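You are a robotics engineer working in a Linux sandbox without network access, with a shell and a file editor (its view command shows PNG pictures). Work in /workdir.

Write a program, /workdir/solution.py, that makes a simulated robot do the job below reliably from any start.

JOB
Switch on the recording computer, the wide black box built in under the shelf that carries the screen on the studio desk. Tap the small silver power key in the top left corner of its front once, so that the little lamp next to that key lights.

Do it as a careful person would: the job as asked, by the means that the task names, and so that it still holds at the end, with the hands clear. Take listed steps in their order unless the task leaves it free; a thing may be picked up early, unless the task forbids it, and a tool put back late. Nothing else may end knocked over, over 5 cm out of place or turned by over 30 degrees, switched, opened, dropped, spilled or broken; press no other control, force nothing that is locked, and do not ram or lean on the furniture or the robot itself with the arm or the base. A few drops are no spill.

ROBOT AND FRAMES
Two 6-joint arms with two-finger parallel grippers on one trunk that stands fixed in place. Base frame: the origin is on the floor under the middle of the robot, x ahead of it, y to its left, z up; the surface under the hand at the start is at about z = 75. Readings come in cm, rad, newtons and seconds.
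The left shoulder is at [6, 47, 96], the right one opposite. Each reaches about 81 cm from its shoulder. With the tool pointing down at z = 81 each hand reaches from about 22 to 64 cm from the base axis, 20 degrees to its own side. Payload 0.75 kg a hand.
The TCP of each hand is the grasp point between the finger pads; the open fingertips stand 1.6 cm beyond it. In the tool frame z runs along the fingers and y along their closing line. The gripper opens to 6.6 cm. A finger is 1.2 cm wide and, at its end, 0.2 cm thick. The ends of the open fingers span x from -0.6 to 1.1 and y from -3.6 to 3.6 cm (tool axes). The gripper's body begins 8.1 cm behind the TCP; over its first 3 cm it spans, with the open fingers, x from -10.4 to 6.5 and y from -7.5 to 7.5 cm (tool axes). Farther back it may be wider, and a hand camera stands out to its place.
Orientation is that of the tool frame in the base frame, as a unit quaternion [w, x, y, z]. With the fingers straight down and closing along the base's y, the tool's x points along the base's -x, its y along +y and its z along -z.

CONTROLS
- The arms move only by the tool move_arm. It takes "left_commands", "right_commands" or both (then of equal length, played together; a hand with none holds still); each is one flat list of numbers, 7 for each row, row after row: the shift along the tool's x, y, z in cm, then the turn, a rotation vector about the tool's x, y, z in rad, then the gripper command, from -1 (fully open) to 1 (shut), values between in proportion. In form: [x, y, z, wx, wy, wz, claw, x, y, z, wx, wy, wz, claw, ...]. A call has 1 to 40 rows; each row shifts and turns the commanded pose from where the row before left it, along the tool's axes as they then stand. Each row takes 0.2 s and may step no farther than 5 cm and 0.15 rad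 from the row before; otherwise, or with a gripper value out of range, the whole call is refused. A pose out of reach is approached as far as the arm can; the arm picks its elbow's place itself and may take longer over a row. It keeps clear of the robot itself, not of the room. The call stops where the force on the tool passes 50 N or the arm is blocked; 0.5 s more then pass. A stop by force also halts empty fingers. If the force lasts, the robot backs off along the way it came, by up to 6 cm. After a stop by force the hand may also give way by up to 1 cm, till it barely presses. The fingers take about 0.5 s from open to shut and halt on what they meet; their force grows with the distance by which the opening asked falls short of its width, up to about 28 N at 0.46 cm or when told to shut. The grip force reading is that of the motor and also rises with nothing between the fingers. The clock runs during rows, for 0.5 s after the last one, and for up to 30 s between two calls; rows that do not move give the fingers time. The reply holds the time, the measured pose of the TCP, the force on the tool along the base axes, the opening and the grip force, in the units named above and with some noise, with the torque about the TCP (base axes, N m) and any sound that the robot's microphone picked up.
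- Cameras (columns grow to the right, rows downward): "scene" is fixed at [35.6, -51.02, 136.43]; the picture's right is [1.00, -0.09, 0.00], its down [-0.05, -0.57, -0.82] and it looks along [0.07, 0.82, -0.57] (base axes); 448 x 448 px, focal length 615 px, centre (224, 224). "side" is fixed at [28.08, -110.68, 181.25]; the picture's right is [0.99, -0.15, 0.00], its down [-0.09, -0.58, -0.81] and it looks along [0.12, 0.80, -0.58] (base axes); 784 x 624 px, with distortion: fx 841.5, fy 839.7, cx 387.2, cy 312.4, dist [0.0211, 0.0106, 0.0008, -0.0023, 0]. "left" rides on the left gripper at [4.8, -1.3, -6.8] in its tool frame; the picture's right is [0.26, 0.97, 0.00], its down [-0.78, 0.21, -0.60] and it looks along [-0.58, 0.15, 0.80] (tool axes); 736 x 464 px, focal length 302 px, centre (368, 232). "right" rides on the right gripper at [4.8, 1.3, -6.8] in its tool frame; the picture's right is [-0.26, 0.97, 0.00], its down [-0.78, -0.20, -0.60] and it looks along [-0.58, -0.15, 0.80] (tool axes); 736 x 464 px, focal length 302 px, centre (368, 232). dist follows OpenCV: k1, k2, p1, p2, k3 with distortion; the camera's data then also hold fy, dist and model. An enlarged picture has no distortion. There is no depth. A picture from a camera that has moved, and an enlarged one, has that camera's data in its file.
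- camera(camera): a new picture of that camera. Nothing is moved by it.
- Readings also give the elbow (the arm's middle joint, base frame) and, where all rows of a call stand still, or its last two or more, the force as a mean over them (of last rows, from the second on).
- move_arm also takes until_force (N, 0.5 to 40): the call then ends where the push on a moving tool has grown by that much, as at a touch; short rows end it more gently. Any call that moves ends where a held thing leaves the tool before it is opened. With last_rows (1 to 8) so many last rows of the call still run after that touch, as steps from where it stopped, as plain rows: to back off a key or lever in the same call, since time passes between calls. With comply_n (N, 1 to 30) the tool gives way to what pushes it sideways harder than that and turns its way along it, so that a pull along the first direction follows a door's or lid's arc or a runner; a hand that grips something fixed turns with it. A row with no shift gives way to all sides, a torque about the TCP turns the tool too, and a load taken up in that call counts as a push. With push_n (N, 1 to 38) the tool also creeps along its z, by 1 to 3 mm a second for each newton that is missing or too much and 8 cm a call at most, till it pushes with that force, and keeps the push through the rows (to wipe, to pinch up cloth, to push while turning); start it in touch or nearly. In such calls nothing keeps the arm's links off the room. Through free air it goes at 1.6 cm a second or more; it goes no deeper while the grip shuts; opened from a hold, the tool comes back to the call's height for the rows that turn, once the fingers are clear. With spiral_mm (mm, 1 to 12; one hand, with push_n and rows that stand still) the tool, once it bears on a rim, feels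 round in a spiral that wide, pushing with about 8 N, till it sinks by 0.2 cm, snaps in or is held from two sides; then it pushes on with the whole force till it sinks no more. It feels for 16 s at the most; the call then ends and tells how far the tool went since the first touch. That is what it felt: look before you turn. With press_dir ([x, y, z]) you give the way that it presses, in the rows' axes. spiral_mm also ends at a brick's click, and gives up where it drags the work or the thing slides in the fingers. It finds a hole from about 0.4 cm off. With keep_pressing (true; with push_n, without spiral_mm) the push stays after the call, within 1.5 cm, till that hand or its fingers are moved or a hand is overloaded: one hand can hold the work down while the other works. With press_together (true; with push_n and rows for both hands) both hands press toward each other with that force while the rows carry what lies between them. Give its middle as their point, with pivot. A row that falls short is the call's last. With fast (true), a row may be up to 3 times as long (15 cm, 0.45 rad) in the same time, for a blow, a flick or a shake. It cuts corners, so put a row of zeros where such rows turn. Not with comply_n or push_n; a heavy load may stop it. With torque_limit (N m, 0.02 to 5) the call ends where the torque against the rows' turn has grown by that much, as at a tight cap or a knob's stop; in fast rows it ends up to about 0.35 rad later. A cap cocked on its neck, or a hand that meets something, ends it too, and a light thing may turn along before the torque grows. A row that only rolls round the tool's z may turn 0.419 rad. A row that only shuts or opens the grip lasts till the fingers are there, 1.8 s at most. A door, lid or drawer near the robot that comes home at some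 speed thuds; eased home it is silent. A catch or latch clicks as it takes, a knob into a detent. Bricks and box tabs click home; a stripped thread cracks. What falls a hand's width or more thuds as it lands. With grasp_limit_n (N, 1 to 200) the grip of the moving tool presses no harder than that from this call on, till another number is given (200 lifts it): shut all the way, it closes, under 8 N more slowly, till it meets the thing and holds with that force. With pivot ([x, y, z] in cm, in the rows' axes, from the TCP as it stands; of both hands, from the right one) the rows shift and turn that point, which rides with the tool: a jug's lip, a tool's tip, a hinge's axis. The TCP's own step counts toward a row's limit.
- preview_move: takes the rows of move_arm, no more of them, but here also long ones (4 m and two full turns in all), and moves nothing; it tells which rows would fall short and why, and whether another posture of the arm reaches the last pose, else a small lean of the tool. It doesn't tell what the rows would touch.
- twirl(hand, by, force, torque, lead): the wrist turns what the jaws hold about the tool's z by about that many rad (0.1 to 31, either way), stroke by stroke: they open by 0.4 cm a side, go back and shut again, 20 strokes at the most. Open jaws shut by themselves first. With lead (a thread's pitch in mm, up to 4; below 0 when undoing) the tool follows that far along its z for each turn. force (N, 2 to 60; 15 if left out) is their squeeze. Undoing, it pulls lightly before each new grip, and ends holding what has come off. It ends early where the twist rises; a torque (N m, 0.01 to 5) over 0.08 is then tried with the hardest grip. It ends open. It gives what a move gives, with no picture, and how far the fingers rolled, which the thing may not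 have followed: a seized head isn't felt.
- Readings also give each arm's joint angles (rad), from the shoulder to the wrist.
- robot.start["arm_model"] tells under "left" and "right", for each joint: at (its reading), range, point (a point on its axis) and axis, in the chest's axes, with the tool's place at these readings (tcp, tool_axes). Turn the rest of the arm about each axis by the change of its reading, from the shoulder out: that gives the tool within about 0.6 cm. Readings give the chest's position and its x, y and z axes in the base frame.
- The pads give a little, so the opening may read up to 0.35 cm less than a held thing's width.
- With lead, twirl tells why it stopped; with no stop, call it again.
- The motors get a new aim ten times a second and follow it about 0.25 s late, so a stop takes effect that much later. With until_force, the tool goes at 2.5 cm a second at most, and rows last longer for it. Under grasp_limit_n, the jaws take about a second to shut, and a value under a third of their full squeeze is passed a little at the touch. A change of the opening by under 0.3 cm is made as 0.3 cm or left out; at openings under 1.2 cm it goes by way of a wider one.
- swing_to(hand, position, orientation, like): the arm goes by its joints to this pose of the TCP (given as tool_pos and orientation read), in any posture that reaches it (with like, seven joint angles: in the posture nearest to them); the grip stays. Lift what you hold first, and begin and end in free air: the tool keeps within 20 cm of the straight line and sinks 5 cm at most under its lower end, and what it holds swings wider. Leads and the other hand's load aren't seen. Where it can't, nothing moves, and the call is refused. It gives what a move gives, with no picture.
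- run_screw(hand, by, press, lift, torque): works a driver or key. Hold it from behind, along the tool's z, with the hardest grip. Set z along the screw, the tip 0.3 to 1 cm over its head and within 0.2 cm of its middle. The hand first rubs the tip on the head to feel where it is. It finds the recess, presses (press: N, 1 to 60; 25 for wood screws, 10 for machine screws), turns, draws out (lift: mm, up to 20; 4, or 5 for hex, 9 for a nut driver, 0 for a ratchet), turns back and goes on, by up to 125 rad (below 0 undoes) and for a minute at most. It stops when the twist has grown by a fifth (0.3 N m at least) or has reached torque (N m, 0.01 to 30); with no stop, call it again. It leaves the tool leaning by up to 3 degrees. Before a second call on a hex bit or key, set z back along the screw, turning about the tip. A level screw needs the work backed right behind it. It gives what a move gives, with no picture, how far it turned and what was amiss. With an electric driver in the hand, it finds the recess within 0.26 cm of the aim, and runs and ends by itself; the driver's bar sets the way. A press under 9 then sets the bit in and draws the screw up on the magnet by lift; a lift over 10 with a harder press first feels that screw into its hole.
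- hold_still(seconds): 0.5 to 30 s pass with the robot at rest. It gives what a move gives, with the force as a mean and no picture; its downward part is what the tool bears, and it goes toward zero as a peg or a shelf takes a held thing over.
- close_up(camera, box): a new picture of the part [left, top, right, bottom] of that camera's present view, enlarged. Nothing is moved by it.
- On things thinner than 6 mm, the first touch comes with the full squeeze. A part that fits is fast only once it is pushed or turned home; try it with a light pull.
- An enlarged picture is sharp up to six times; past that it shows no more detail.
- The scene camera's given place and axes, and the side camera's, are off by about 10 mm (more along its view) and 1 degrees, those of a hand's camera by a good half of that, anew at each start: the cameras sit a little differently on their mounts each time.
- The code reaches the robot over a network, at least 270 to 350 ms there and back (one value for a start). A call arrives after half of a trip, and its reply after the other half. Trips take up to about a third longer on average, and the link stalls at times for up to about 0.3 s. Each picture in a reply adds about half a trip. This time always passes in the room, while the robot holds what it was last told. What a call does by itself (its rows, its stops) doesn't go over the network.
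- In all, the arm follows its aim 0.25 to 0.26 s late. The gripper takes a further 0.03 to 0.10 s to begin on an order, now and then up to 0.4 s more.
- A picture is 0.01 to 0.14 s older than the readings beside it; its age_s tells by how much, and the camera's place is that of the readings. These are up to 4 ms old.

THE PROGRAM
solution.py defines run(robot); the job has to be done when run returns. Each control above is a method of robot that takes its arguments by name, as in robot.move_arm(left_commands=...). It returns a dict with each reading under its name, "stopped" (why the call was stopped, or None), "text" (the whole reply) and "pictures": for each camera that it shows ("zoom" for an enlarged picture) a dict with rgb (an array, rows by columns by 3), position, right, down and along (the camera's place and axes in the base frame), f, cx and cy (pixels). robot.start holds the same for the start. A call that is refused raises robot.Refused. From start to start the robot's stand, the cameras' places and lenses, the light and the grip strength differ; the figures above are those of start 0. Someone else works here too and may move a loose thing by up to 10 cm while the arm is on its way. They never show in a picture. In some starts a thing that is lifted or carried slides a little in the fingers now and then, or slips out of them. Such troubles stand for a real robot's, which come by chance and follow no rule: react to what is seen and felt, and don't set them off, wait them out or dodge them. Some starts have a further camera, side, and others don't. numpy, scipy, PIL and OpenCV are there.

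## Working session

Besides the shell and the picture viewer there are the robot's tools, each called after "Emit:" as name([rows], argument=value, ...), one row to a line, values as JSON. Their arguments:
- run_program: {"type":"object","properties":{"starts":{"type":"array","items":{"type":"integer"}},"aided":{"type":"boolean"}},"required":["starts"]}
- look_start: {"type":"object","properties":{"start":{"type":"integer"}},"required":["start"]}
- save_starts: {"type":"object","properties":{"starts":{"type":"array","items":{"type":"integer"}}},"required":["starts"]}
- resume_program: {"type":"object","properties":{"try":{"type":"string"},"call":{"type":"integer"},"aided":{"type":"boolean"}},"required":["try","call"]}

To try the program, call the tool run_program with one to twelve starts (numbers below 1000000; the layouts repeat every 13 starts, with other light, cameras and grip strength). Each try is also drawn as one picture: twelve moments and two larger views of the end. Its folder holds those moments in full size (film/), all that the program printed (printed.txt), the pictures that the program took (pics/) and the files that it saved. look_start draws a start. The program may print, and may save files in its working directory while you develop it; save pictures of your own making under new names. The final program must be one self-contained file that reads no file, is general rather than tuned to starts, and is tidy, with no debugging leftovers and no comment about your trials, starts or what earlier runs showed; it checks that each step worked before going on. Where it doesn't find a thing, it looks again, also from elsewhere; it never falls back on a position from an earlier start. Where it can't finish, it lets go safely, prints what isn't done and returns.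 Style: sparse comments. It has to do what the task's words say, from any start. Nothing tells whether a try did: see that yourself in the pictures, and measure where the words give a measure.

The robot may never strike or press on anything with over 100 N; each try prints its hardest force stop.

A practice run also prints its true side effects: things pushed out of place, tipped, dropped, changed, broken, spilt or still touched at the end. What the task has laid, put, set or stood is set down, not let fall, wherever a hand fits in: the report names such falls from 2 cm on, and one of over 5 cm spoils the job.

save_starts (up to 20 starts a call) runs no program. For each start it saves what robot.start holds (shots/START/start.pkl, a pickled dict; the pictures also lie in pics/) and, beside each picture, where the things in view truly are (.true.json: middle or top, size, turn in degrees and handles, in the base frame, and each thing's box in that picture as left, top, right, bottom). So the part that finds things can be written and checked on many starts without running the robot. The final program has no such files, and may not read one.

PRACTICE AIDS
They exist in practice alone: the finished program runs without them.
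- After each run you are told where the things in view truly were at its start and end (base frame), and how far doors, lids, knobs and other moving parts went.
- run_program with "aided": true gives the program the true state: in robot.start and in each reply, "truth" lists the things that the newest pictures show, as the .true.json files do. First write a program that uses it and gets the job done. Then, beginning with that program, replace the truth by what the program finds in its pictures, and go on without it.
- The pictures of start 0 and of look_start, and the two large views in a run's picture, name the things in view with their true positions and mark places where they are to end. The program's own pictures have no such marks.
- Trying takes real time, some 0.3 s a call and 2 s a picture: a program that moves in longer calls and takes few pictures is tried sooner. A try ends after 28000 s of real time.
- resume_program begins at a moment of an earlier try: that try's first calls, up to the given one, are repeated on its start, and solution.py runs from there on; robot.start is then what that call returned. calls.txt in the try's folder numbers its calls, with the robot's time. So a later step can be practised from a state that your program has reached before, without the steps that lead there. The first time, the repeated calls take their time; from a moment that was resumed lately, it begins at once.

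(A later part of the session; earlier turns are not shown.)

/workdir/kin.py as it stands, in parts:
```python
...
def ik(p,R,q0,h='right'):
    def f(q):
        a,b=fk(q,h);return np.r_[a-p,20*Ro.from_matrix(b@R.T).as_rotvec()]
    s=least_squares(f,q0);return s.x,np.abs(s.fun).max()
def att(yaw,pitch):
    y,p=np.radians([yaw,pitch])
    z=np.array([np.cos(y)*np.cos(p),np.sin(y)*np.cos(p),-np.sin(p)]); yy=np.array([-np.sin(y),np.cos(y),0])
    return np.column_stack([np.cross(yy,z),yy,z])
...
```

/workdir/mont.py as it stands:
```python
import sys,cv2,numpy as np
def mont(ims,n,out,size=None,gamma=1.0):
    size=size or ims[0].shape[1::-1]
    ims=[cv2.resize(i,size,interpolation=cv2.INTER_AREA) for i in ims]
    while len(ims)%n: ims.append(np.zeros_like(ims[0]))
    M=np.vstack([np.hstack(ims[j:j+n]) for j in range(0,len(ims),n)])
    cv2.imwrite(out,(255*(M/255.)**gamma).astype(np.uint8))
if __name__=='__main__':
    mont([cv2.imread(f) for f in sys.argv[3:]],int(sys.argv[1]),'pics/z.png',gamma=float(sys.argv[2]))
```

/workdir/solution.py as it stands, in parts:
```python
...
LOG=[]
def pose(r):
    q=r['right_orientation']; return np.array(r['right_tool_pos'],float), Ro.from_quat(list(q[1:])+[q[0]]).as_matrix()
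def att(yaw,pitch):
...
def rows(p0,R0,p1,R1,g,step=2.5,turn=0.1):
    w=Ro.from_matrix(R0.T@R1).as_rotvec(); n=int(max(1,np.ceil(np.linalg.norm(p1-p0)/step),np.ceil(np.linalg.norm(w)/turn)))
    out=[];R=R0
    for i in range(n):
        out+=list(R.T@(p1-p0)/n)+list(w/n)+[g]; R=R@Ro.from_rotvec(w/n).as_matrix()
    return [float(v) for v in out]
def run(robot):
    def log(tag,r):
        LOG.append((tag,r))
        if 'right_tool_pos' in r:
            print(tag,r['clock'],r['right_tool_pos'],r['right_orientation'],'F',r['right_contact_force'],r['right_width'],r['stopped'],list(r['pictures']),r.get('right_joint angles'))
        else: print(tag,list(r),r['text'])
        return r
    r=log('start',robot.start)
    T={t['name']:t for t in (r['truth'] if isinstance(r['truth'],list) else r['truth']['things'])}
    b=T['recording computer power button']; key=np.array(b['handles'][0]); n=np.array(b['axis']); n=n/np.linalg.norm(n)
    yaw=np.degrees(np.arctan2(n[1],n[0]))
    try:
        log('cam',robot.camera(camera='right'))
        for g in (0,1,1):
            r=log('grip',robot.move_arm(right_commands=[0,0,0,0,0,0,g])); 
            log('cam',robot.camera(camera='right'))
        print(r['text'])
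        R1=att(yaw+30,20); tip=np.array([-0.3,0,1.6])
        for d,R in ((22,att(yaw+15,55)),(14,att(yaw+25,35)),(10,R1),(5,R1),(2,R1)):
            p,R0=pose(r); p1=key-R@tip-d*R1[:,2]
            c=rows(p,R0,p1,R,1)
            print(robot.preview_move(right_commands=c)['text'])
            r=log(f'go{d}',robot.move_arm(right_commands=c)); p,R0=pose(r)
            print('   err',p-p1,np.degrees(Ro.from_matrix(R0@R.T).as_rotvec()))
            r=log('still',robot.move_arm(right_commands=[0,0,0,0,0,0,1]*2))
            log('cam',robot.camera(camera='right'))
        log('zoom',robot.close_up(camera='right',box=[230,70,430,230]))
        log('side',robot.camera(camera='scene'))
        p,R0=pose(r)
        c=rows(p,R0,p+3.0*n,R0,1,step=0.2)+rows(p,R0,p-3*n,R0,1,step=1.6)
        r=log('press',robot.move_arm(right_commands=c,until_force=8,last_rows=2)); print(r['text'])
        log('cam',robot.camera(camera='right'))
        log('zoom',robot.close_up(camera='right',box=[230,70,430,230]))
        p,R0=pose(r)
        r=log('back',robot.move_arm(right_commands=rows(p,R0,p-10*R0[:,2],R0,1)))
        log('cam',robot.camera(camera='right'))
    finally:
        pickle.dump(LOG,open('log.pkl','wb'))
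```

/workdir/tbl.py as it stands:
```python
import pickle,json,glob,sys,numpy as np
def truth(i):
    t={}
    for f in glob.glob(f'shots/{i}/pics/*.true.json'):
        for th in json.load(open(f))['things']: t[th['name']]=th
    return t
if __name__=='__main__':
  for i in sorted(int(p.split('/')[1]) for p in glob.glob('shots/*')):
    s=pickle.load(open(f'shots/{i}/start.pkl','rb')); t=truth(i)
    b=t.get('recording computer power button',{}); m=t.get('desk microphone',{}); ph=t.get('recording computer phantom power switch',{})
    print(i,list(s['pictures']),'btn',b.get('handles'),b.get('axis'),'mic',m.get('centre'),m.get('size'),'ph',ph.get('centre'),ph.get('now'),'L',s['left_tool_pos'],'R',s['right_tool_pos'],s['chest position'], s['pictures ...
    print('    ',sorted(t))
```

```bash
cd /workdir; cat > k2.py <<'E'
from kin import *
for h,yw,pt in (('right',33,25),('right',37,20),('right',37,28),('left',10,15),('left',10,25),('left',15,20)):
    print(h,yw,pt)
    for i in (0,3,4,5,6,7):
        b=truth(i)['recording computer power button'];k=np.array(b['handles'][0]);n=np.array(b['axis']);y=np.degrees(np.arctan2(n[1],n[0]))
        R=att(y+yw,pt);s=1 if h=='right' else -1;q=[.8,.8,1.3,-2.*s,.4,2.*s];o=[]
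        for d in (0,-1.2):
            q,e=ik(k-d*n-1.6*R[:,2],R,q,h);o+=[q,round(e,2)]
        print(' ',i,*o)
E
python3 k2.py
```

```text
right 33 25
  0 [ 0.78  0.98  1.08 -1.91  0.15  1.98] 0.0 [ 0.77  1.01  1.01 -1.68  0.13  1.74] 0.0
  3 [ 0.82  1.24  0.57 -0.68  0.26  0.74] 0.0 [ 0.8   1.35  0.34 -0.45  0.35  0.5 ] 0.0
  4 [ 0.81  1.13  0.76 -1.12  0.3   1.23] 0.0 [ 0.79  1.18  0.66 -0.96  0.32  1.06] 0.0
  5 [ 0.87  1.04  0.99 -1.56  0.28  1.7 ] 0.0 [ 0.85  1.07  0.92 -1.44  0.27  1.56] 0.0
  6 [ 0.76  0.94  1.16 -2.01  0.2   2.1 ] 0.0 [ 0.75  0.97  1.1  -1.88  0.17  1.96] 0.0
  7 [ 0.87  1.16  0.71 -1.02  0.28  1.11] 0.0 [ 0.86  1.22  0.59 -0.83  0.3   0.91] 0.0
right 37 20
  0 [ 0.76  0.98  1.14 -2.86  0.21  2.88] 0.0 [ 0.74  1.02  1.07 -2.87  0.17  2.89] 0.0
  3 [ 0.8   1.21  0.69 -1.3   0.09  1.33] 0.0 [ 0.78  1.28  0.55 -0.65  0.12  0.67] 0.0
  4 [ 0.79  1.11  0.86 -1.8   0.2   1.88] 0.0 [ 0.77  1.15  0.78 -1.59  0.18  1.66] 0.0
  5 [ 0.84  1.03  1.07 -2.25  0.26  2.34] 0.0 [ 0.83  1.06  1.   -2.18  0.23  2.26] 0.0
  6 [ 0.74  0.94  1.22 -2.75  0.26  2.8 ] 0.0 [ 0.72  0.97  1.16 -2.76  0.22  2.8 ] 0.0
  7 [ 0.85  1.14  0.82 -1.78  0.16  1.84] 0.0 [ 0.84  1.19  0.72 -1.46  0.14  1.51] 0.0
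right 37 28
  0 [ 0.76  0.97  1.06 -1.07  0.06  1.1 ] 0.0 [ 0.74  1.01  0.98 -0.55  0.08  0.57] 0.0
  3 [ 0.79  1.25  0.51 -0.26  0.31  0.29] 0.0 [ 0.78  1.41  0.2  -0.15  0.46  0.17] 0.08
  4 [ 0.78  1.12  0.75 -0.74  0.27  0.82] 0.0 [ 0.77  1.17  0.64 -0.59  0.31  0.66] 0.0
  5 [ 0.84  1.02  0.98 -1.23  0.2   1.32] 0.0 [ 0.82  1.06  0.91 -1.04  0.2   1.13] 0.0
  6 [ 0.74  0.93  1.14 -1.66  0.09  1.71] 0.0 [ 0.72  0.96  1.08 -1.24  0.08  1.28] 0.0
  7 [ 0.85  1.16  0.69 -0.59  0.26  0.65] 0.0 [ 0.84  1.22  0.56 -0.44  0.31  0.49] 0.0
left 10 15
  0 [ 0.96  1.31  0.52  1.74 -1.14 -1.4 ] 0.0 [ 0.94  1.4   0.34  1.78 -1.14 -1.5 ] 0.0
  3 [ 0.88  1.15  0.87  1.63 -1.05 -1.19] 0.0 [ 0.86  1.19  0.8   1.64 -1.04 -1.24] 0.0
  4 [ 0.88  1.18  0.78  1.62 -0.94 -1.27] 0.0 [ 0.87  1.23  0.68  1.65 -0.93 -1.34] 0.0
  5 [ 0.94  1.07  1.04  1.56 -1.03 -1.09] 0.0 [ 0.93  1.1   0.98  1.57 -1.02 -1.12] 0.0
  6 [ 0.96  1.47  0.2   1.82 -1.11 -1.59] 0.23 [ 0.94  1.47  0.2   1.82 -1.07 -1.6 ] 0.56
  7 [ 0.91  1.02  1.14  1.55 -1.05 -1.04] 0.0 [ 0.89  1.05  1.08  1.56 -1.04 -1.07] 0.0
left 10 25
  0 [ 0.94  1.28  0.46  1.97 -1.13 -1.58] 0.0 [ 0.92  1.41  0.2   2.03 -1.17 -1.72] 0.06
  3 [ 0.86  1.1   0.84  1.86 -1.   -1.39] 0.0 [ 0.85  1.14  0.76  1.88 -1.   -1.44] 0.0
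  4 [ 0.87  1.15  0.72  1.9  -0.91 -1.52] 0.0 [ 0.85  1.21  0.6   1.94 -0.92 -1.6 ] 0.0
  5 [ 0.92  1.02  1.02  1.8  -0.96 -1.29] 0.0 [ 0.91  1.05  0.95  1.81 -0.95 -1.33] 0.0
  6 [ 0.94  1.41  0.2   2.04 -1.12 -1.75] 0.36 [ 0.92  1.41  0.2   2.04 -1.08 -1.75] 0.69
  7 [ 0.88  0.97  1.11  1.78 -0.97 -1.23] 0.0 [ 0.87  0.99  1.06  1.79 -0.96 -1.27] 0.0
left 15 20
  0 [ 0.96  1.44  0.2   1.92 -1.24 -1.61] 0.43 [ 0.94  1.44  0.2   1.92 -1.21 -1.62] 0.73
  3 [ 0.89  1.22  0.68  1.82 -1.13 -1.37] 0.0 [ 0.87  1.27  0.56  1.84 -1.13 -1.44] 0.0
  4 [ 0.89  1.27  0.54  1.84 -1.04 -1.49] 0.0 [ 0.88  1.39  0.3   1.91 -1.06 -1.63] 0.0
  5 [ 0.95  1.11  0.9   1.76 -1.09 -1.25] 0.0 [ 0.93  1.15  0.82  1.77 -1.08 -1.29] 0.0
  6 [ 0.96  1.44  0.2   1.92 -1.16 -1.64] 1.03 [ 0.94  1.44  0.2   1.92 -1.12 -1.64] 1.34
  7 [ 0.91  1.05  1.    1.74 -1.1  -1.19] 0.0 [ 0.89  1.08  0.94  1.75 -1.09 -1.23] 0.0
```

```bash
cd /workdir; python3 - <<'E'
s=open('solution.py').read()
s=s[:s.index('def run(')].replace("def pose(r):\n    q=r['right_orientation']; return np.array(r['right_tool_pos'],float)","def pose(r,h):\n    q=r[h+'_orientation']; return np.array(r[h+'_tool_pos'],float)")
s+='''
def run(robot):
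    r=robot.start; LOG.append(('start',r))
    T={t['name']:t for t in (r['truth'] if isinstance(r['truth'],list) else r['truth']['things'])}
    b=T['recording computer power button']; key=np.array(b['handles'][0]); n=np.array(b['axis']); n=n/np.linalg.norm(n)
    yaw=np.degrees(np.arctan2(n[1],n[0])); RP=Ro.from_euler('z',yaw,degrees=True).as_matrix()
    tip=np.array([-0.3,0,1.6]); Y=dict(right=33,left=10)
    reach={h:np.linalg.norm(key-21.6*att(yaw+Y[h],22)[:,2]-[6,47 if h=='left' else -47,96]) for h in Y}
    h='right' if reach['right']<reach['left']+1.5 else 'left'; o='left' if h=='right' else 'right'
    print(h,reach)
    cmd={k:pose(r,k) for k in Y}; last=[r]
    def log(tag,r):
        LOG.append((tag,r)); last[0]=r; p,R=pose(r,h)
        print(tag,r['clock'],'tip',RP.T@(p+R@tip-key),'lag',RP.T@(p-cmd[h][0]),'F',RP.T@r[h+'_contact_force'],r['stopped'],np.array(r[h+'_joint angles']),[l for l in r['text'].split('\\n') if 'sound' in l or 'click' in l])
        return r
    def pic(tag):
        LOG.append(('pic_'+tag,dict(robot.camera(camera=h)['pictures'][h],hand=h,pose=pose(last[0],h),width=last[0][h+'_width'])))
    def go(tag,g,step=2.5,**t):
        for k,(p,R) in t.items():
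            c=rows(*cmd[k],p,R,g if k==h else -1,step); cmd[k]=(p,R)
            r=robot.move_arm(**{k+'_commands':c})
        return log(tag,r)
    W=lambda *a:key+RP@np.array(a,float)
    try:
        L={k:RP.T@(cmd[k][0]-key) for k in Y}
        go('back',-1,**{k:(W(-28,L[k][1],max(L[k][2],14)),cmd[k][1]) for k in Y})
        go('park',-1,**{o:(W(-28,max(L[o][1],24) if o=='left' else min(L[o][1],-36),20),cmd[o][1])})
        go('gauge',-1,**{h:(W(-27,-8,10),att(yaw,85))}); pic('open')
        go('shut',1,**{h:cmd[h]}); pic('shut')
        R=att(yaw+Y[h],35); p=W(-19,-5 if h=='right' else -3,9)-R@tip; q=Ro.from_matrix(R).as_quat(); j=list(last[0][h+'_joint angles'])
        cmd[h]=(p,R)
        log('swing',robot.swing_to(hand=h,position=p.tolist(),orientation=[q[3],*q[:3]],like=j[:4]+[0,0,0])); pic('survey')
        R=att(yaw+Y[h],22); d=att(yaw+(12 if h=='right' else 5),22)[:,2]
        for s in (13,9,6,4,2.5,1.2):
            r=go(f'd{s}',1,1.0,**{h:(key-s*d-R@tip,R)})
            if s>2: pic(f'd{s}')
        F0=np.array(r[h+'_contact_force'])
        for i in range(12):
            r=go(f'p{i}',1,**{h:(cmd[h][0]+0.25*(d if i<4 else n),R)})
            if np.linalg.norm(r[h+'_contact_force']-F0)>14 or r['stopped']: break
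        pic('touch')
        go('off',1,**{h:(key-7*d-R@tip+[0,0,1.5],R)}); pic('after')
        go('off',1,**{h:(key-15*d-R@tip+[0,0,1.5],R)}); pic('after2')
    finally:
        pickle.dump(LOG,open('log.pkl','wb'))
'''
open('solution.py','w').write(s)
E
```

```text
(no output)
```

Emit:
run_program(starts=[2,3,4], aided=true)

```text
start 2: the program ran to its end; ended at 34 s after 31 calls; force stops 0; side effects: none; picture: runs/003_start2/film.png
truly, at the start (base frame, cm): recording computer power button middle [64.0, -36.4, 85.4], slid to -0.0 (shut 0.0, open 0.3); desk microphone middle [55.3, -28.1, 89.8], turned -5.0 degrees; escape key middle [29.9, -68.8, 77.3], slid to -0.0 (shut 0.0, open 0.3); microphone lead middle [59.0, -40.2, 76.3]; recording computer phantom power switch middle [62.0, -44.3, 80.4], turned to -0.0 degrees (shut 0.0, open 50.0); recording computer gain knob middle [62.0, -52.3, 81.1], turned to -0.0 degrees (shut 0.0, open 270.0)
truly, at the end (base frame, cm): recording computer power button middle [64.0, -36.4, 85.4], slid to -0.0 (shut 0.0, open 0.3); desk microphone middle [55.3, -28.1, 89.8], turned -5.0 degrees; recording computer phantom power switch middle [62.0, -44.3, 80.4], turned to -0.0 degrees (shut 0.0, open 50.0); microphone lead middle [59.0, -40.2, 76.3]; recording computer gain knob middle [62.0, -52.3, 81.1], turned to -0.0 degrees (shut 0.0, open 270.0); recording computer monitor knob middle [61.3, -59.8, 81.1], turned to 135.0 degrees (shut 0.0, open 270.0); recording computer phones knob middle [60.7, -67.2, 81.1], turned to 135.0 degrees (shut 0.0, open 270.0); trackball middle [47.0, -74.1, 78.0], turned -25.0 degrees; escape key middle [29.9, -68.8, 77.3], slid to -0.0 (shut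 0.0, open 0.3)
truly, parts that move: recording computer power button slides from 0 (shut) to 3 (open) mm: -0 at the start, -0 to -0 on the way, -0 at the end; escape key slides from 0 (shut) to 3 (open) mm: -0 at the start, -0 to -0 on the way, -0 at the end; recording computer phantom power switch turns from 0 (shut) to 50 (open) degrees: -0 at the start, -0 to -0 on the way, -0 at the end; recording computer gain knob turns from 0 (shut) to 270 (open) degrees: -0 at the start, -0 to -0 on the way, -0 at the end; recording computer monitor knob turns from 0 (shut) to 270 (open) degrees: 135 at the start, 135 to 135 on the way, 135 at the end; recording computer phones knob turns from 0 (shut) to 270 (open) degrees: 135 at the start, 135 to 135 on the way, 135 at the end; space bar slides from 0 (shut) to 3 (open) mm: -0 at the start, -0 to -0 on the way, -0 at the end
7] lag [-0.29 -0.23 -0.08] F [-12.75  -4.46  -6.3 ] None [ 0.29 -0.17  0.    1.81  0.    1.51  0.29] []
park 3.8 tip [-28.01  -4.53  17.47] lag [-0.29 -0.23 -0.08] F [-11.92  -3.68  -6.5 ] None [ 0.29 -0.17  0.    1.81  0.    1.51  0.29] []
gauge 5.5 tip [-26.52  -7.88   9.03] lag [0.03 0.1  0.59] F [0.82 0.98 7.7 ] None [ 0.18 -0.17  0.    2.11 -0.02  1.11  0.27] []
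shut 7.3 tip [-26.5   -8.04   8.88] lag [ 0.05 -0.05  0.44] F [0.63 0.86 5.1 ] None [ 0.18 -0.17  0.    2.11 -0.02  1.11  0.27] []
swing 10.6 tip [-18.91  -5.01   8.47] lag [ 0.09 -0.   -0.51] F [7.82 3.51 0.  ] None [-0.04 -0.17  0.    2.49 -1.45 -0.42  1.12] []
d13 13.6 tip [-12.38  -2.76   4.25] lag [-0.58 -0.25 -0.58] F [-11.09  -1.7    6.8 ] None [-0.01  0.23  0.    2.39 -0.73 -0.73  0.38] []
d9 15.9 tip [-8.73 -1.88  2.82] lag [-0.56 -0.15 -0.52] F [-11.94  -2.28   4.4 ] None [ 0.    0.35  0.    2.25 -0.71 -0.72  0.37] []
d6 17.8 tip [-5.95 -1.35  1.69] lag [-0.5  -0.2  -0.53] F [-12.94  -2.37   5.2 ] None [ 0.01  0.44  0.    2.15 -0.72 -0.7   0.39] []
d4 19.7 tip [-4.16 -0.9   0.98] lag [-0.53 -0.13 -0.49] F [-13.46  -2.22   4.6 ] None [ 0.02  0.49  0.    2.07 -0.72 -0.68  0.41] []
d2.5 21.3 tip [-2.82 -0.75  0.31] lag [-0.55 -0.27 -0.6 ] F [-13.88  -3.06   5.3 ] None [ 0.02  0.54  0.    2.01 -0.73 -0.67  0.42] []
d1.2 23.0 tip [-1.59 -0.43 -0.2 ] lag [-0.49 -0.2  -0.62] F [-13.64  -1.23   5.5 ] None [ 0.02  0.57  0.    1.96 -0.74 -0.66  0.44] []
p0 24.0 tip [-1.32 -0.39 -0.33] lag [-0.45 -0.21 -0.66] F [-14.66  -2.22   6.1 ] None [ 0.02  0.58  0.    1.95 -0.74 -0.65  0.44] []
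p1 25.0 tip [-1.08 -0.39 -0.4 ] lag [-0.43 -0.26 -0.63] F [-14.06  -3.27   4.9 ] None [ 0.02  0.59  0.    1.94 -0.75 -0.65  0.45] []
p2 26.1 tip [-0.95 -0.35 -0.45] lag [-0.53 -0.26 -0.59] F [-14.21  -2.78   4.7 ] None [ 0.02  0.59  0.    1.93 -0.75 -0.65  0.45] []
p3 27.1 tip [-0.7  -0.26 -0.66] lag [-0.51 -0.22 -0.71] F [-14.6   -2.92   6.4 ] None [ 0.03  0.6   0.    1.92 -0.75 -0.65  0.45] []
p4 28.1 tip [-0.47 -0.24 -0.68] lag [-0.53 -0.2  -0.73] F [-17.58  -3.29   6.9 ] None [ 0.03  0.61  0.    1.91 -0.76 -0.64  0.46] []
p5 29.1 tip [-0.43 -0.22 -0.72] lag [-0.74 -0.18 -0.76] F [-32.52  -6.84  10.6 ] None [ 0.03  0.61  0.    1.9  -0.77 -0.64  0.47] []
off 31.1 tip [-6.57 -1.18  1.83] lag [-0.2   0.16 -2.22] F [13.81  1.64 -8.6 ] None [ 0.02  0.41  0.    2.16 -0.75 -0.67  0.43] []
off 33.2 tip [-13.6   -2.89   5.68] lag [ 0.02 -0.   -1.39] F [13.3  2.8 -7.4] None [-0.02  0.14  0.    2.43 -0.78 -0.69  0.44] []

start 3: the program ran to its end; ended at 44 s after 36 calls; force stops 0; side effects: none; picture: runs/003_start3/film.png
truly, at the start (base frame, cm): recording computer power button middle [62.7, 8.1, 84.0], slid to -0.0 (shut 0.0, open 0.3); desk microphone middle [52.9, 15.0, 88.4], turned 3.0 degrees; escape key middle [33.5, -28.8, 75.9], slid to -0.0 (shut 0.0, open 0.3); microphone lead middle [58.3, 3.6, 74.9]; recording computer phantom power switch middle [61.9, 0.0, 79.0], turned to -0.0 degrees (shut 0.0, open 50.0); space bar middle [34.5, -39.8, 75.9], slid to -0.0 (shut 0.0, open 0.3); recording computer gain knob middle [62.9, -8.0, 79.7], turned to 0.0 degrees (shut 0.0, open 270.0)
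truly, at the end (base frame, cm): recording computer power button middle [62.7, 8.1, 84.0], slid to -0.0 (shut 0.0, open 0.3); desk microphone middle [52.9, 15.0, 88.4], turned 3.0 degrees; microphone lead middle [58.3, 3.6, 74.9]; recording computer phantom power switch middle [61.9, 0.0, 79.0], turned to -0.0 degrees (shut 0.0, open 50.0); recording computer gain knob middle [62.9, -8.0, 79.7], turned to 0.0 degrees (shut 0.0, open 270.0); escape key middle [33.5, -28.8, 75.9], slid to -0.0 (shut 0.0, open 0.3); recording computer monitor knob middle [63.4, -15.4, 79.7], turned to 135.0 degrees (shut 0.0, open 270.0); space bar middle [34.5, -39.8, 75.9], slid to -0.0 (shut 0.0, open 0.3); trackball middle [51.3, -31.6, 76.6], turned -17.0 degrees; computer keyboard middle [40.1, -47.3, 75.4], turned -85.0 degrees; recording computer phones knob middle [63.8, -22.9, 79.7], turned to 135.0 degrees (shut 0.0, open 270.0); enter key middle [35.7, -52.7, 75.9], slid to -0.0 (shut 0.0, open 0.3); desk mat middle [44.6, -54.8, 74.6], turned 5.0 degrees; wide screen middle [78.2, -23.6, 112.0], turned -87.0 degrees
truly, parts that move: recording computer power button slides from 0 (shut) to 3 (open) mm: -0 at the start, -0 to -0 on the way, -0 at the end; escape key slides from 0 (shut) to 3 (open) mm: -0 at the start, -0 to -0 on the way, -0 at the end; recording computer phantom power switch turns from 0 (shut) to 50 (open) degrees: -0 at the start, -0 to -0 on the way, -0 at the end; space bar slides from 0 (shut) to 3 (open) mm: -0 at the start, -0 to -0 on the way, -0 at the end; recording computer gain knob turns from 0 (shut) to 270 (open) degrees: 0 at the start, 0 to 0 on the way, 0 at the end; recording computer monitor knob turns from 0 (shut) to 270 (open) degrees: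 135 at the start, 135 to 135 on the way, 135 at the end; recording computer phones knob turns from 0 (shut) to 270 (open) degrees: 135 at the start, 135 to 135 on the way, 135 at the end; enter key slides from 0 (shut) to 3 (open) mm: -0 at the start, -0 to -0 on the way, -0 at the end
g [-0.34  0.14 -0.59] F [-2.38  2.15  4.5 ] None [ 1.07  0.83  0.    1.29 -1.34  1.16  2.  ] []
d9 18.9 tip [-8.74 -0.4   2.48] lag [-0.42  0.32 -0.87] F [-10.77  15.77   5.1 ] None [ 1.01  0.9   0.    1.21 -1.36  1.11  1.98] []
d6 21.2 tip [-5.91 -0.14  1.26] lag [-0.37  0.34 -0.97] F [-12.54  16.38   5.6 ] None [ 0.96  0.97  0.    1.12 -1.37  1.07  1.95] []
d4 23.4 tip [-4.13 -0.08  0.59] lag [-0.43  0.23 -0.89] F [-11.98  17.35   6.5 ] None [ 0.93  1.01  0.    1.05 -1.37  1.05  1.92] []
d2.5 25.2 tip [-2.7   0.06 -0.04] lag [-0.39  0.25 -0.96] F [-13.63  18.35   6.3 ] None [ 0.91  1.05  0.    0.99 -1.37  1.04  1.89] []
d1.2 27.0 tip [-1.49  0.19 -0.58] lag [-0.37  0.28 -1.01] F [-15.4   18.86   5.5 ] None [ 0.89  1.09  0.    0.94 -1.37  1.02  1.86] []
p0 28.1 tip [-1.29  0.13 -0.6 ] lag [-0.4   0.2  -0.94] F [-14.73  20.02   6.1 ] None [ 0.89  1.1   0.    0.92 -1.36  1.02  1.85] []
p1 29.2 tip [-1.03  0.18 -0.78] lag [-0.38  0.23 -1.02] F [-15.16  19.54   7.1 ] None [ 0.88  1.1   0.    0.91 -1.36  1.02  1.85] []
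p2 30.3 tip [-0.73  0.21 -0.84] lag [-0.31  0.23 -0.99] F [-16.46  19.52   6.  ] None [ 0.88  1.11  0.    0.9  -1.36  1.02  1.84] []
p3 31.5 tip [-0.51  0.21 -0.96] lag [-0.32  0.22 -1.02] F [-15.59  18.97   5.9 ] None [ 0.87  1.12  0.    0.88 -1.36  1.01  1.83] []
p4 32.6 tip [-0.32  0.28 -1.  ] lag [-0.38  0.29 -1.06] F [-15.51  20.37   6.5 ] None [ 0.87  1.13  0.    0.87 -1.35  1.01  1.83] []
p5 33.7 tip [-0.06  0.25 -1.06] lag [-0.37  0.26 -1.12] F [-12.69  15.59   5.3 ] None [ 0.87  1.13  0.    0.86 -1.35  1.01  1.82] []
p6 34.7 tip [ 0.18  0.28 -1.08] lag [-0.38  0.29 -1.14] F [-17.21  20.37   7.  ] None [ 0.86  1.14  0.    0.84 -1.35  1.01  1.81] []
p7 35.8 tip [ 0.39  0.25 -1.1 ] lag [-0.42  0.25 -1.16] F [-16.6   20.53   7.  ] None [ 0.86  1.15  0.    0.83 -1.34  1.01  1.8 ] []
p8 36.9 tip [ 0.65  0.3  -1.13] lag [-0.4   0.31 -1.19] F [-17.44  21.58   7.4 ] None [ 0.86  1.16  0.    0.81 -1.34  1.    1.79] []
p9 38.0 tip [ 0.84  0.28 -1.1 ] lag [-0.47  0.29 -1.16] F [-23.76  26.47   8.8 ] None [ 0.85  1.16  0.    0.8  -1.33  1.    1.78] []
p10 39.1 tip [ 0.86  0.27 -1.12] lag [-0.7   0.28 -1.17] F [-30.53  30.48  11.5 ] None [ 0.85  1.17  0.    0.79 -1.32  1.01  1.77] []
off 41.4 tip [-6.43 -0.17  0.96] lag [ 0.05  0.39 -3.12] F [ 12.81 -18.5   -8.3 ] None [ 0.97  0.96  0.    1.13 -1.36  1.08  1.92] []
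off 43.6 tip [-13.74  -0.8    4.49] lag [ 0.12  0.4  -2.6 ] F [  9.   -16.97  -8.2 ] None [ 1.1   0.81  0.    1.32 -1.33  1.18  1.99] []

start 4: the program ran to its end; ended at 41 s after 37 calls; force stops 0; side effects: none; picture: runs/003_start4/film.png
truly, at the start (base frame, cm): recording computer power button middle [63.5, 4.5, 84.8], slid to -0.0 (shut 0.0, open 0.3); desk microphone middle [54.6, 12.6, 89.2], turned -4.0 degrees; escape key middle [30.0, -28.6, 76.7], slid to -0.0 (shut 0.0, open 0.3); microphone lead middle [58.6, 0.5, 75.7]; recording computer phantom power switch middle [61.7, -3.4, 79.8], turned to -0.0 degrees (shut 0.0, open 50.0); recording computer gain knob middle [61.8, -11.4, 80.5], turned to -0.0 degrees (shut 0.0, open 270.0); space bar middle [29.7, -39.6, 76.7], slid to -0.0 (shut 0.0, open 0.3); trackball middle [47.3, -33.5, 77.4], turned -24.0 degrees; recording computer monitor knob middle [61.3, -18.9, 80.5], turned to 135.0 degrees (shut 0.0, open 270.0)
truly, at the end (base frame, cm): recording computer power button middle [63.5, 4.5, 84.8], slid to -0.0 (shut 0.0, open 0.3); desk microphone middle [54.6, 12.6, 89.2], turned -4.0 degrees; microphone lead middle [58.6, 0.5, 75.7]; recording computer phantom power switch middle [61.7, -3.4, 79.8], turned to -0.0 degrees (shut 0.0, open 50.0); recording computer gain knob middle [61.8, -11.4, 80.5], turned to -0.0 degrees (shut 0.0, open 270.0); recording computer monitor knob middle [61.3, -18.9, 80.5], turned to 135.0 degrees (shut 0.0, open 270.0); recording computer phones knob middle [60.8, -26.4, 80.5], turned to 135.0 degrees (shut 0.0, open 270.0); trackball middle [47.3, -33.5, 77.4], turned -24.0 degrees
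truly, parts that move: recording computer power button slides from 0 (shut) to 3 (open) mm: -0 at the start, -0 to -0 on the way, -0 at the end; escape key slides from 0 (shut) to 3 (open) mm: -0 at the start, -0 to -0 on the way, -0 at the end; recording computer phantom power switch turns from 0 (shut) to 50 (open) degrees: -0 at the start, -0 to -0 on the way, -0 at the end; recording computer gain knob turns from 0 (shut) to 270 (open) degrees: -0 at the start, -0 to -0 on the way, -0 at the end; space bar slides from 0 (shut) to 3 (open) mm: -0 at the start, -0 to -0 on the way, -0 at the end; recording computer monitor knob turns from 0 (shut) to 270 (open) degrees: 135 at the start, 135 to 135 on the way, 135 at the end; recording computer phones knob turns from 0 (shut) to 270 (open) degrees: 135 at the start, 135 to 135 on the way, 135 at the end
lag [-0.41 -0.15 -0.92] F [-10.78 -13.49   5.3 ] None [ 0.92  0.83  0.    1.33 -1.93  0.4   2.13] []
d6 18.5 tip [-5.8  -1.3   1.33] lag [-0.35 -0.15 -0.89] F [-10.49 -10.56   7.7 ] None [ 0.88  0.91  0.    1.19 -1.86  0.35  2.03] []
d4 20.4 tip [-4.   -1.    0.34] lag [-0.37 -0.23 -1.13] F [-12.26 -12.39   6.5 ] None [ 0.85  0.98  0.    1.1  -1.8   0.33  1.95] []
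d2.5 22.0 tip [-2.73 -0.61 -0.25] lag [-0.45 -0.13 -1.16] F [-11.79 -11.95   8.8 ] None [ 0.84  1.03  0.    1.   -1.7   0.31  1.84] []
d1.2 23.8 tip [-1.43 -0.46 -0.79] lag [-0.34 -0.23 -1.21] F [-10.94 -11.29   9.7 ] None [ 0.82  1.08  0.    0.92 -1.6   0.29  1.72] []
p0 24.8 tip [-1.24 -0.32 -0.9 ] lag [-0.37 -0.13 -1.23] F [-10.98 -10.69   9.  ] None [ 0.82  1.1   0.    0.9  -1.57  0.29  1.69] []
p1 25.8 tip [-1.04 -0.29 -0.93] lag [-0.4  -0.14 -1.16] F [-11.23 -11.41   8.6 ] None [ 0.82  1.1   0.    0.88 -1.54  0.29  1.66] []
p2 26.8 tip [-0.81 -0.18 -1.1 ] lag [-0.4  -0.1  -1.24] F [-11.32 -11.62   9.2 ] None [ 0.82  1.12  0.    0.86 -1.51  0.29  1.63] []
p3 27.8 tip [-0.61 -0.15 -1.23] lag [-0.42 -0.11 -1.28] F [-10.51 -11.66  10.1 ] None [ 0.82  1.13  0.    0.84 -1.49  0.29  1.61] []
p4 28.8 tip [-0.38 -0.2  -1.22] lag [-0.44 -0.15 -1.27] F [-10.43 -11.36  10.5 ] None [ 0.81  1.13  0.    0.83 -1.47  0.28  1.58] []
p5 29.8 tip [-0.09 -0.15 -1.31] lag [-0.4  -0.11 -1.35] F [-10.67 -10.87  10.9 ] None [ 0.81  1.15  0.    0.81 -1.43  0.28  1.54] []
p6 30.8 tip [ 0.14 -0.2  -1.23] lag [-0.42 -0.16 -1.28] F [-10.81 -11.68  10.  ] None [ 0.81  1.15  0.    0.8  -1.41  0.28  1.51] []
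p7 31.8 tip [ 0.39 -0.15 -1.26] lag [-0.42 -0.11 -1.3 ] F [-10.2  -11.84  11.  ] None [ 0.8   1.16  0.    0.77 -1.36  0.28  1.47] []
p8 32.8 tip [ 0.62 -0.2  -1.24] lag [-0.44 -0.15 -1.28] F [ -9.34 -11.18  11.2 ] None [ 0.8   1.17  0.    0.76 -1.33  0.28  1.44] []
p9 33.9 tip [ 0.93 -0.18 -1.22] lag [-0.38 -0.14 -1.26] F [ -9.41 -11.59   9.5 ] None [ 0.8   1.18  0.    0.73 -1.29  0.28  1.39] []
p10 34.9 tip [ 1.21 -0.28 -1.3 ] lag [-0.35 -0.23 -1.34] F [ -9.04 -11.16  10.9 ] None [ 0.79  1.19  0.    0.72 -1.26  0.28  1.36] []
p11 35.9 tip [ 1.43 -0.18 -1.26] lag [-0.39 -0.14 -1.3 ] F [ -9.21 -11.67  11.1 ] None [ 0.79  1.2   0.    0.69 -1.22  0.28  1.31] []
off 37.9 tip [-6.44 -1.72  0.5 ] lag [-0.08 -0.36 -3.54] F [12.62 14.42 -9.5 ] None [ 0.88  0.9   0.    1.22 -1.81  0.35  1.98] []
off 40.0 tip [-13.6   -3.3    3.92] lag [ 0.02 -0.39 -3.12] F [10.18 14.95 -7.3 ] None [ 0.99  0.68  0.    1.53 -1.91  0.46  2.14] []
```

```bash
cd /workdir; cat > show.py <<'E'
import sys,pickle
from mont import *
def pics(d): return {t[4:]:r for t,r in pickle.load(open(f'runs/{d}/log.pkl','rb')) if t.startswith('pic_')}
if __name__=='__main__':
    ds=sys.argv[1].split(',');tags=sys.argv[2].split(',');P=[pics(d) for d in ds]
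    mont([p[t]['rgb'][:300,:,::-1] for t in tags for p in P],len(ds),'pics/z.png',size=(552,225),gamma=0.7)
E
python3 show.py 003_start2,003_start3,003_start4 open,shut,survey,d13,d6,d2.5,touch
```

```text
(no output)
```

View /workdir/pics/z.png

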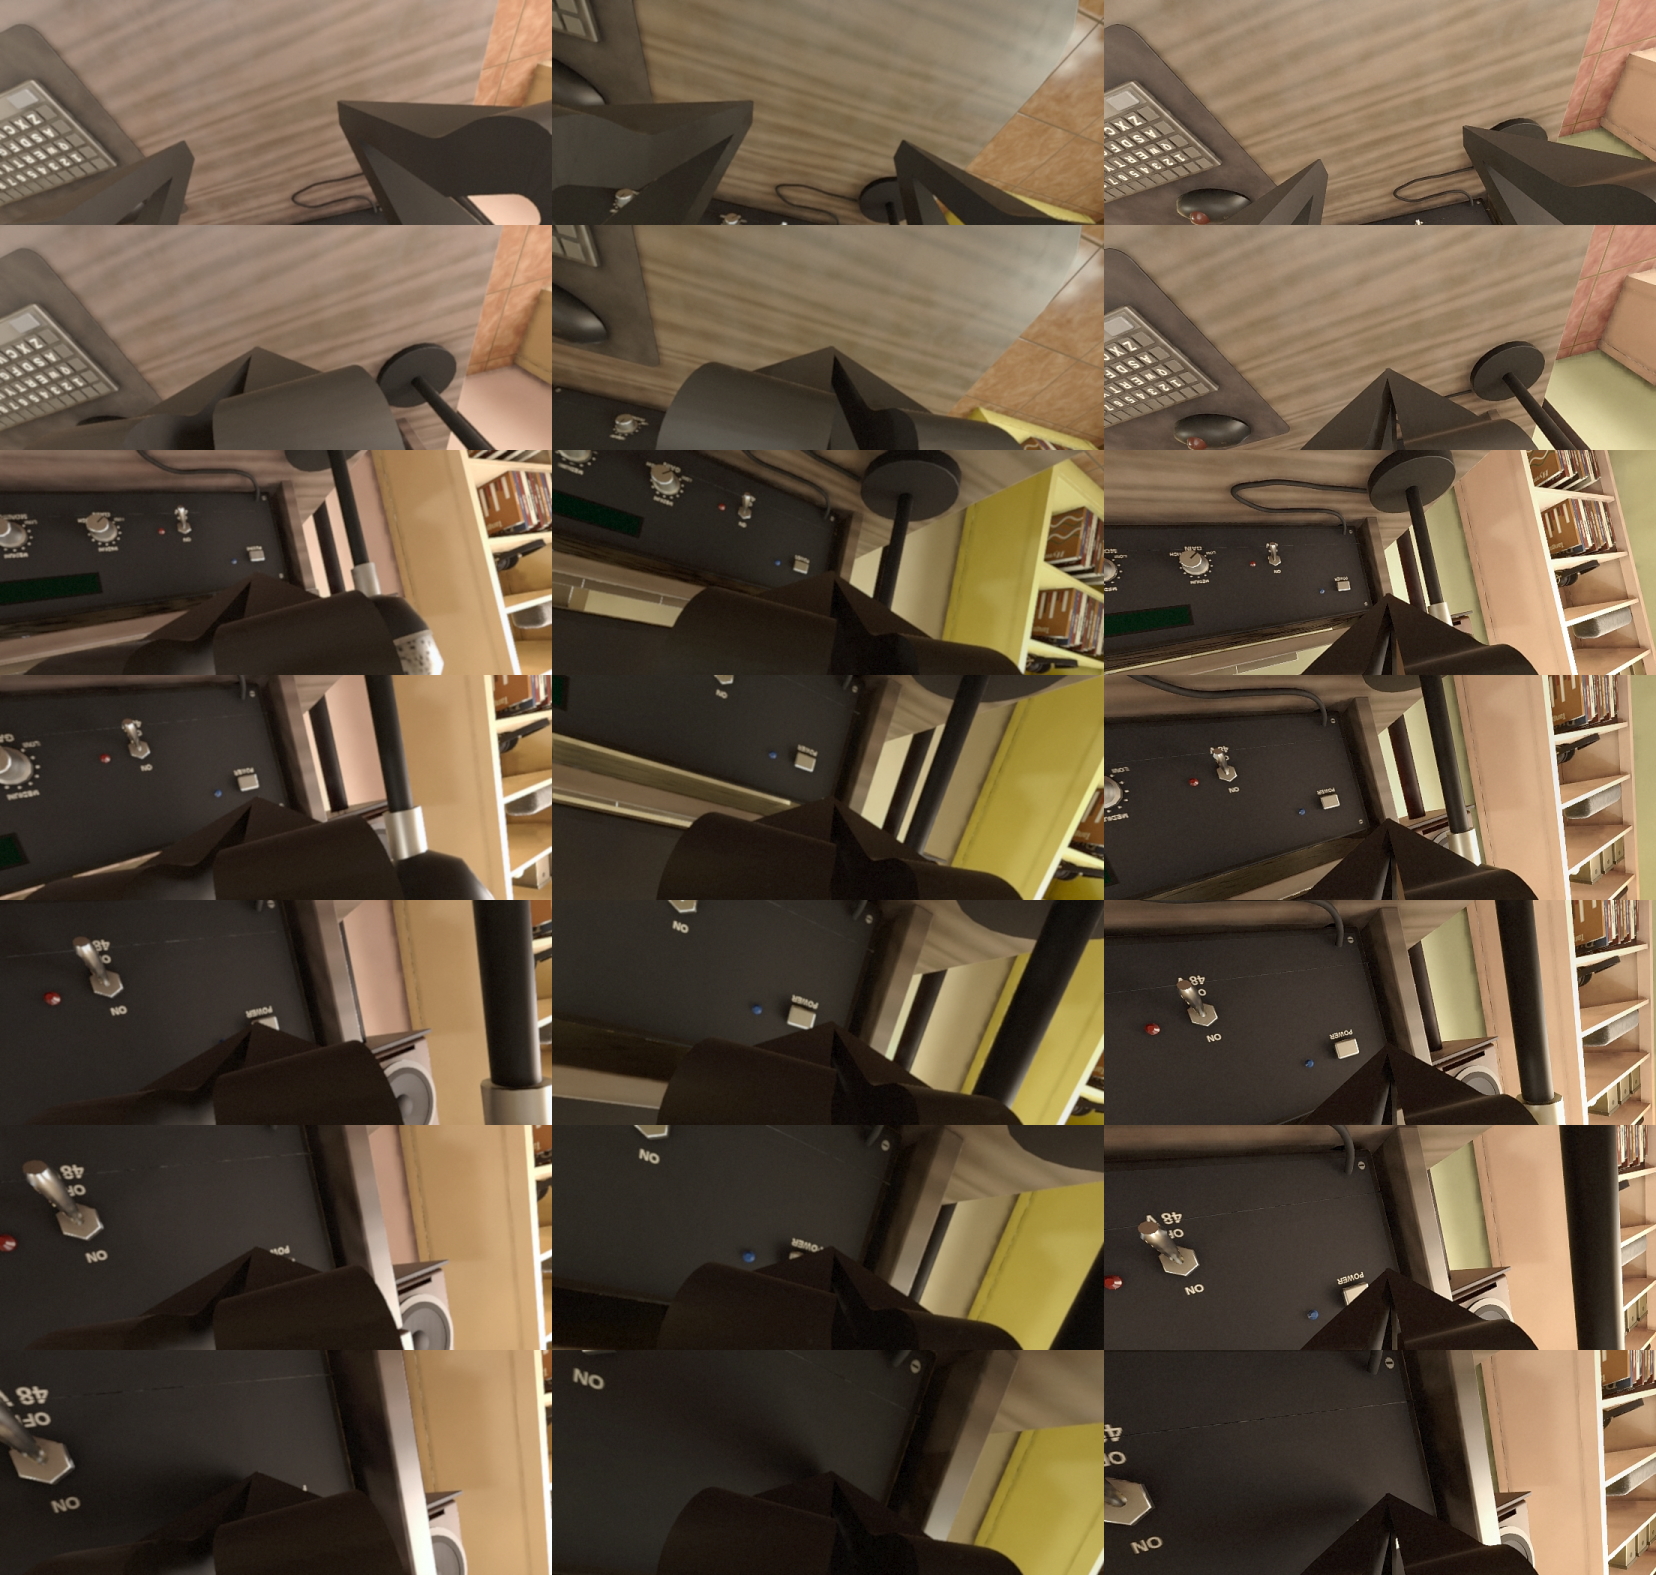

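```bash
cd /workdir; cat > fing.py <<'E'
import numpy as np,cv2,pickle,sys
from scipy.ndimage import map_coordinates
from scipy.optimize import least_squares
from scipy.spatial.transform import Rotation as Ro
np.set_printoptions(precision=2,suppress=True,linewidth=200)
RC=np.array([[-0.255,0.967,0],[-0.777,-0.204,-0.596],[-0.576,-0.151,0.803]]).T
def ray(u,v): return RC@np.array([(u-367.5)/302.5,(v-231.5)/302.5,1])
o=np.cross(np.cross(ray(461,152),ray(620,178)),np.cross(ray(363,175),ray(462,227)));o/=-o[2]
b=np.cross(np.cross(ray(460,178),ray(500,262)),[0,1,0]);b/=-b[2]
S0=np.array([o[0],o[1],b[0],0.9,0.05,0.0,0.0])
def outline(w,S):
    ox,oy,bx,L,th,gap,dz=S;P=[];D=[]
    for s in (-1,1):
        A=np.array([0.5,s*(w/2+gap),1.6]);B=A-[L,0,dz]
        seg=[(A+[0,s*th,0],np.array([ox,s*oy,-1])*2.6,14)]
        if w>1: seg+=[(A,B-A,6),(B,np.array([bx,0,-1])*2.6,12)]
        for p,d,n in seg:
            for t in (np.arange(n)+.7)/(n+.4): P.append(p+t*d);D.append(d)
    return np.array(P),np.array(D)
def proj(P,c,R,p):
    q=(P-c)@R;return q[...,:2]/q[...,2:]*p['f']+[p['cx']-.5,p['cy']-.5]
def samp(im,uv):
    sh=uv.shape[:-1];u=uv.reshape(-1,sh[-1],2).astype(np.float32)
    return cv2.remap(im,u,None,cv2.INTER_LINEAR,borderMode=cv2.BORDER_REPLICATE).reshape(*sh,-1)
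def normals(P,D,c,R,p):
    t=proj(P+.01*D,c,R,p)-proj(P,c,R,p);t/=np.linalg.norm(t,axis=-1,keepdims=True);return t[...,::-1]*[1,-1]
def mount(p):
    t,R=p['pose'];return R.T@(p['position']-t),R.T@np.array([p['right'],p['down'],p['along']]).T
def calib(ps,S):
    c0,R0=mount(ps[0]);L=[np.log(p['rgb'].astype(np.float32)+12) for p in ps];M=[outline(p['width'],S) for p in ps]
    g=np.arange(-2,2.01,.1);best=(-1,)
    B=[cv2.GaussianBlur(l,(0,0),1.5) for l in L]
    for z in np.arange(-2.5,2.51,.25):
        C=(c0+np.stack(np.meshgrid(g,g,[z]),-1).reshape(-1,3)@R0.T)[:,None];sc=0
        for p,l,(P,D) in zip(ps,B,M):
            uv=proj(P,C,R0,p);n=normals(P,D,C,R0,p)
            sc=sc+np.tanh(np.linalg.norm(samp(l,uv+2.5*n)-samp(l,uv-2.5*n),axis=-1)/.4).sum(1)
        if sc.max()>best[0]:best=(sc.max(),C[sc.argmax(),0])
    x=np.r_[best[1]-c0,0,0,0];B=[cv2.GaussianBlur(l,(0,0),.8) for l in L]
    cam=lambda x:(c0+x[:3],R0@Ro.from_rotvec(x[3:]).as_matrix())
    for w in (6,4,3):
        E=[];ts=np.arange(-w,w+.01,.25)
        for p,l,(P,D) in zip(ps,B,M):
            uv=proj(P,*cam(x),p);n=normals(P,D,*cam(x),p);q=uv[:,None]+ts[:,None]*n[:,None]
            e=np.linalg.norm(samp(l,q+n[:,None])-samp(l,q-n[:,None]),axis=-1)
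            E.append((uv+ts[e.argmax(1),None]*n,n))
        def res(x,S=S):
            return np.concatenate([((proj(outline(p['width'],S)[0],*cam(x),p)-e)*n).sum(1) for p,(e,n) in zip(ps,E)]+[x[3:]/.02])
        s=least_squares(res,x,loss='cauchy',f_scale=.5);x=s.x
    return x,cam(x),np.mean(np.abs(s.fun)<1),res
if __name__=='__main__':
    from show import pics
    sets=[[pics(d)['open'],pics(d)['shut']] for d in ('003_start2','003_start3','003_start4')]
    for i in range(20):
        s=pickle.load(open(f'shots/{i}/start.pkl','rb'))
        for h in ('left','right'):
            q=s[h+'_orientation'];sets.append([dict(s['pictures'][h],pose=(np.array(s[h+'_tool_pos']),Ro.from_quat(q[1:]+q[:1]).as_matrix()),width=6.6)])
    S=S0;print(S)
    for it in range(2):
        F=[calib(ps,S) for ps in sets];G=[f for f in F if f[2]>.6][:16]
        r=least_squares(lambda v:np.concatenate([f[3](v[7+6*i:13+6*i],v[:7]) for i,f in enumerate(G)]),np.r_[S,np.ravel([f[0] for f in G])],loss='cauchy',f_scale=.5,max_nfev=15)
        S=r.x[:7];print(S.round(3).tolist(),np.median(np.abs(r.fun)))
    F=[calib(ps,S) for ps in sets]
    for f in F[:6]: print(f[0][:3],np.degrees(f[0][3:]),round(f[2],2))
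    X=np.array([f[0] for f in F]);print(np.array([f[2] for f in F]));print(X[:,:3].mean(0),X[:,:3].std(0),np.abs(X[:,:3]).max(0),np.degrees(X[:,3:]).mean(0),np.degrees(X[:,3:]).std(0))
    for a,b in ((0,8),(1,9),(2,12)): print([(np.array([0,0,1.6])-F[i][1][0])@F[i][1][1] for i in (a,b)])
E
time python3 fing.py
```

```text
[ 0.19  0.42 -0.09  0.9   0.05  0.    0.  ]
[0.207, 0.43, -0.049, 0.972, 0.168, -0.108, 0.012] 0.26269803518937507
[0.214, 0.411, -0.094, 1.039, 0.076, -0.053, -0.002] 0.21419931992532648
[-0.81  0.4  -0.42] [0.76 0.26 0.07] 0.89
[-0.55  0.35 -0.66] [ 0.43 -0.26 -0.5 ] 0.93
[ 0.71 -0.4  -0.63] [ 0.09  0.23 -0.06] 0.92
[-1.    0.21  0.5 ] [-1.    0.82  0.2 ] 0.87
[ 0.26  0.01 -0.91] [-0.3   0.85  0.18] 0.78
[-0.62  0.31  0.48] [-0.51  0.4  -0.37] 0.85
[0.89 0.93 0.92 0.87 0.78 0.85 0.85 0.85 0.82 0.88 0.81 0.87 0.82 0.75 0.64 0.85 0.84 0.82 0.88 0.78 0.82 0.84 0.81 0.82 0.75 0.82 0.79 0.87 0.82 0.87 0.82 0.87 0.87 0.7  0.78 0.88 0.7  0.81 0.84
 0.85 0.84 0.84 0.75]
[-0.38  0.04 -0.02] [0.56 0.27 0.75] [1.34 0.59 1.92] [-0.11  0.08 -0.11] [0.57 1.3  0.54]
[array([-0.64, -1.73,  9.47]), array([-0.64, -1.76,  9.51])]
[array([ 0.04, -1.84,  9.85]), array([ 0.05, -1.84,  9.82])]
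[array([ 0.48, -1.01, 10.4 ]), array([ 0.52, -1.06, 10.5 ])]
real	1m2.729s
user	1m0.132s
sys	0m4.034s
```

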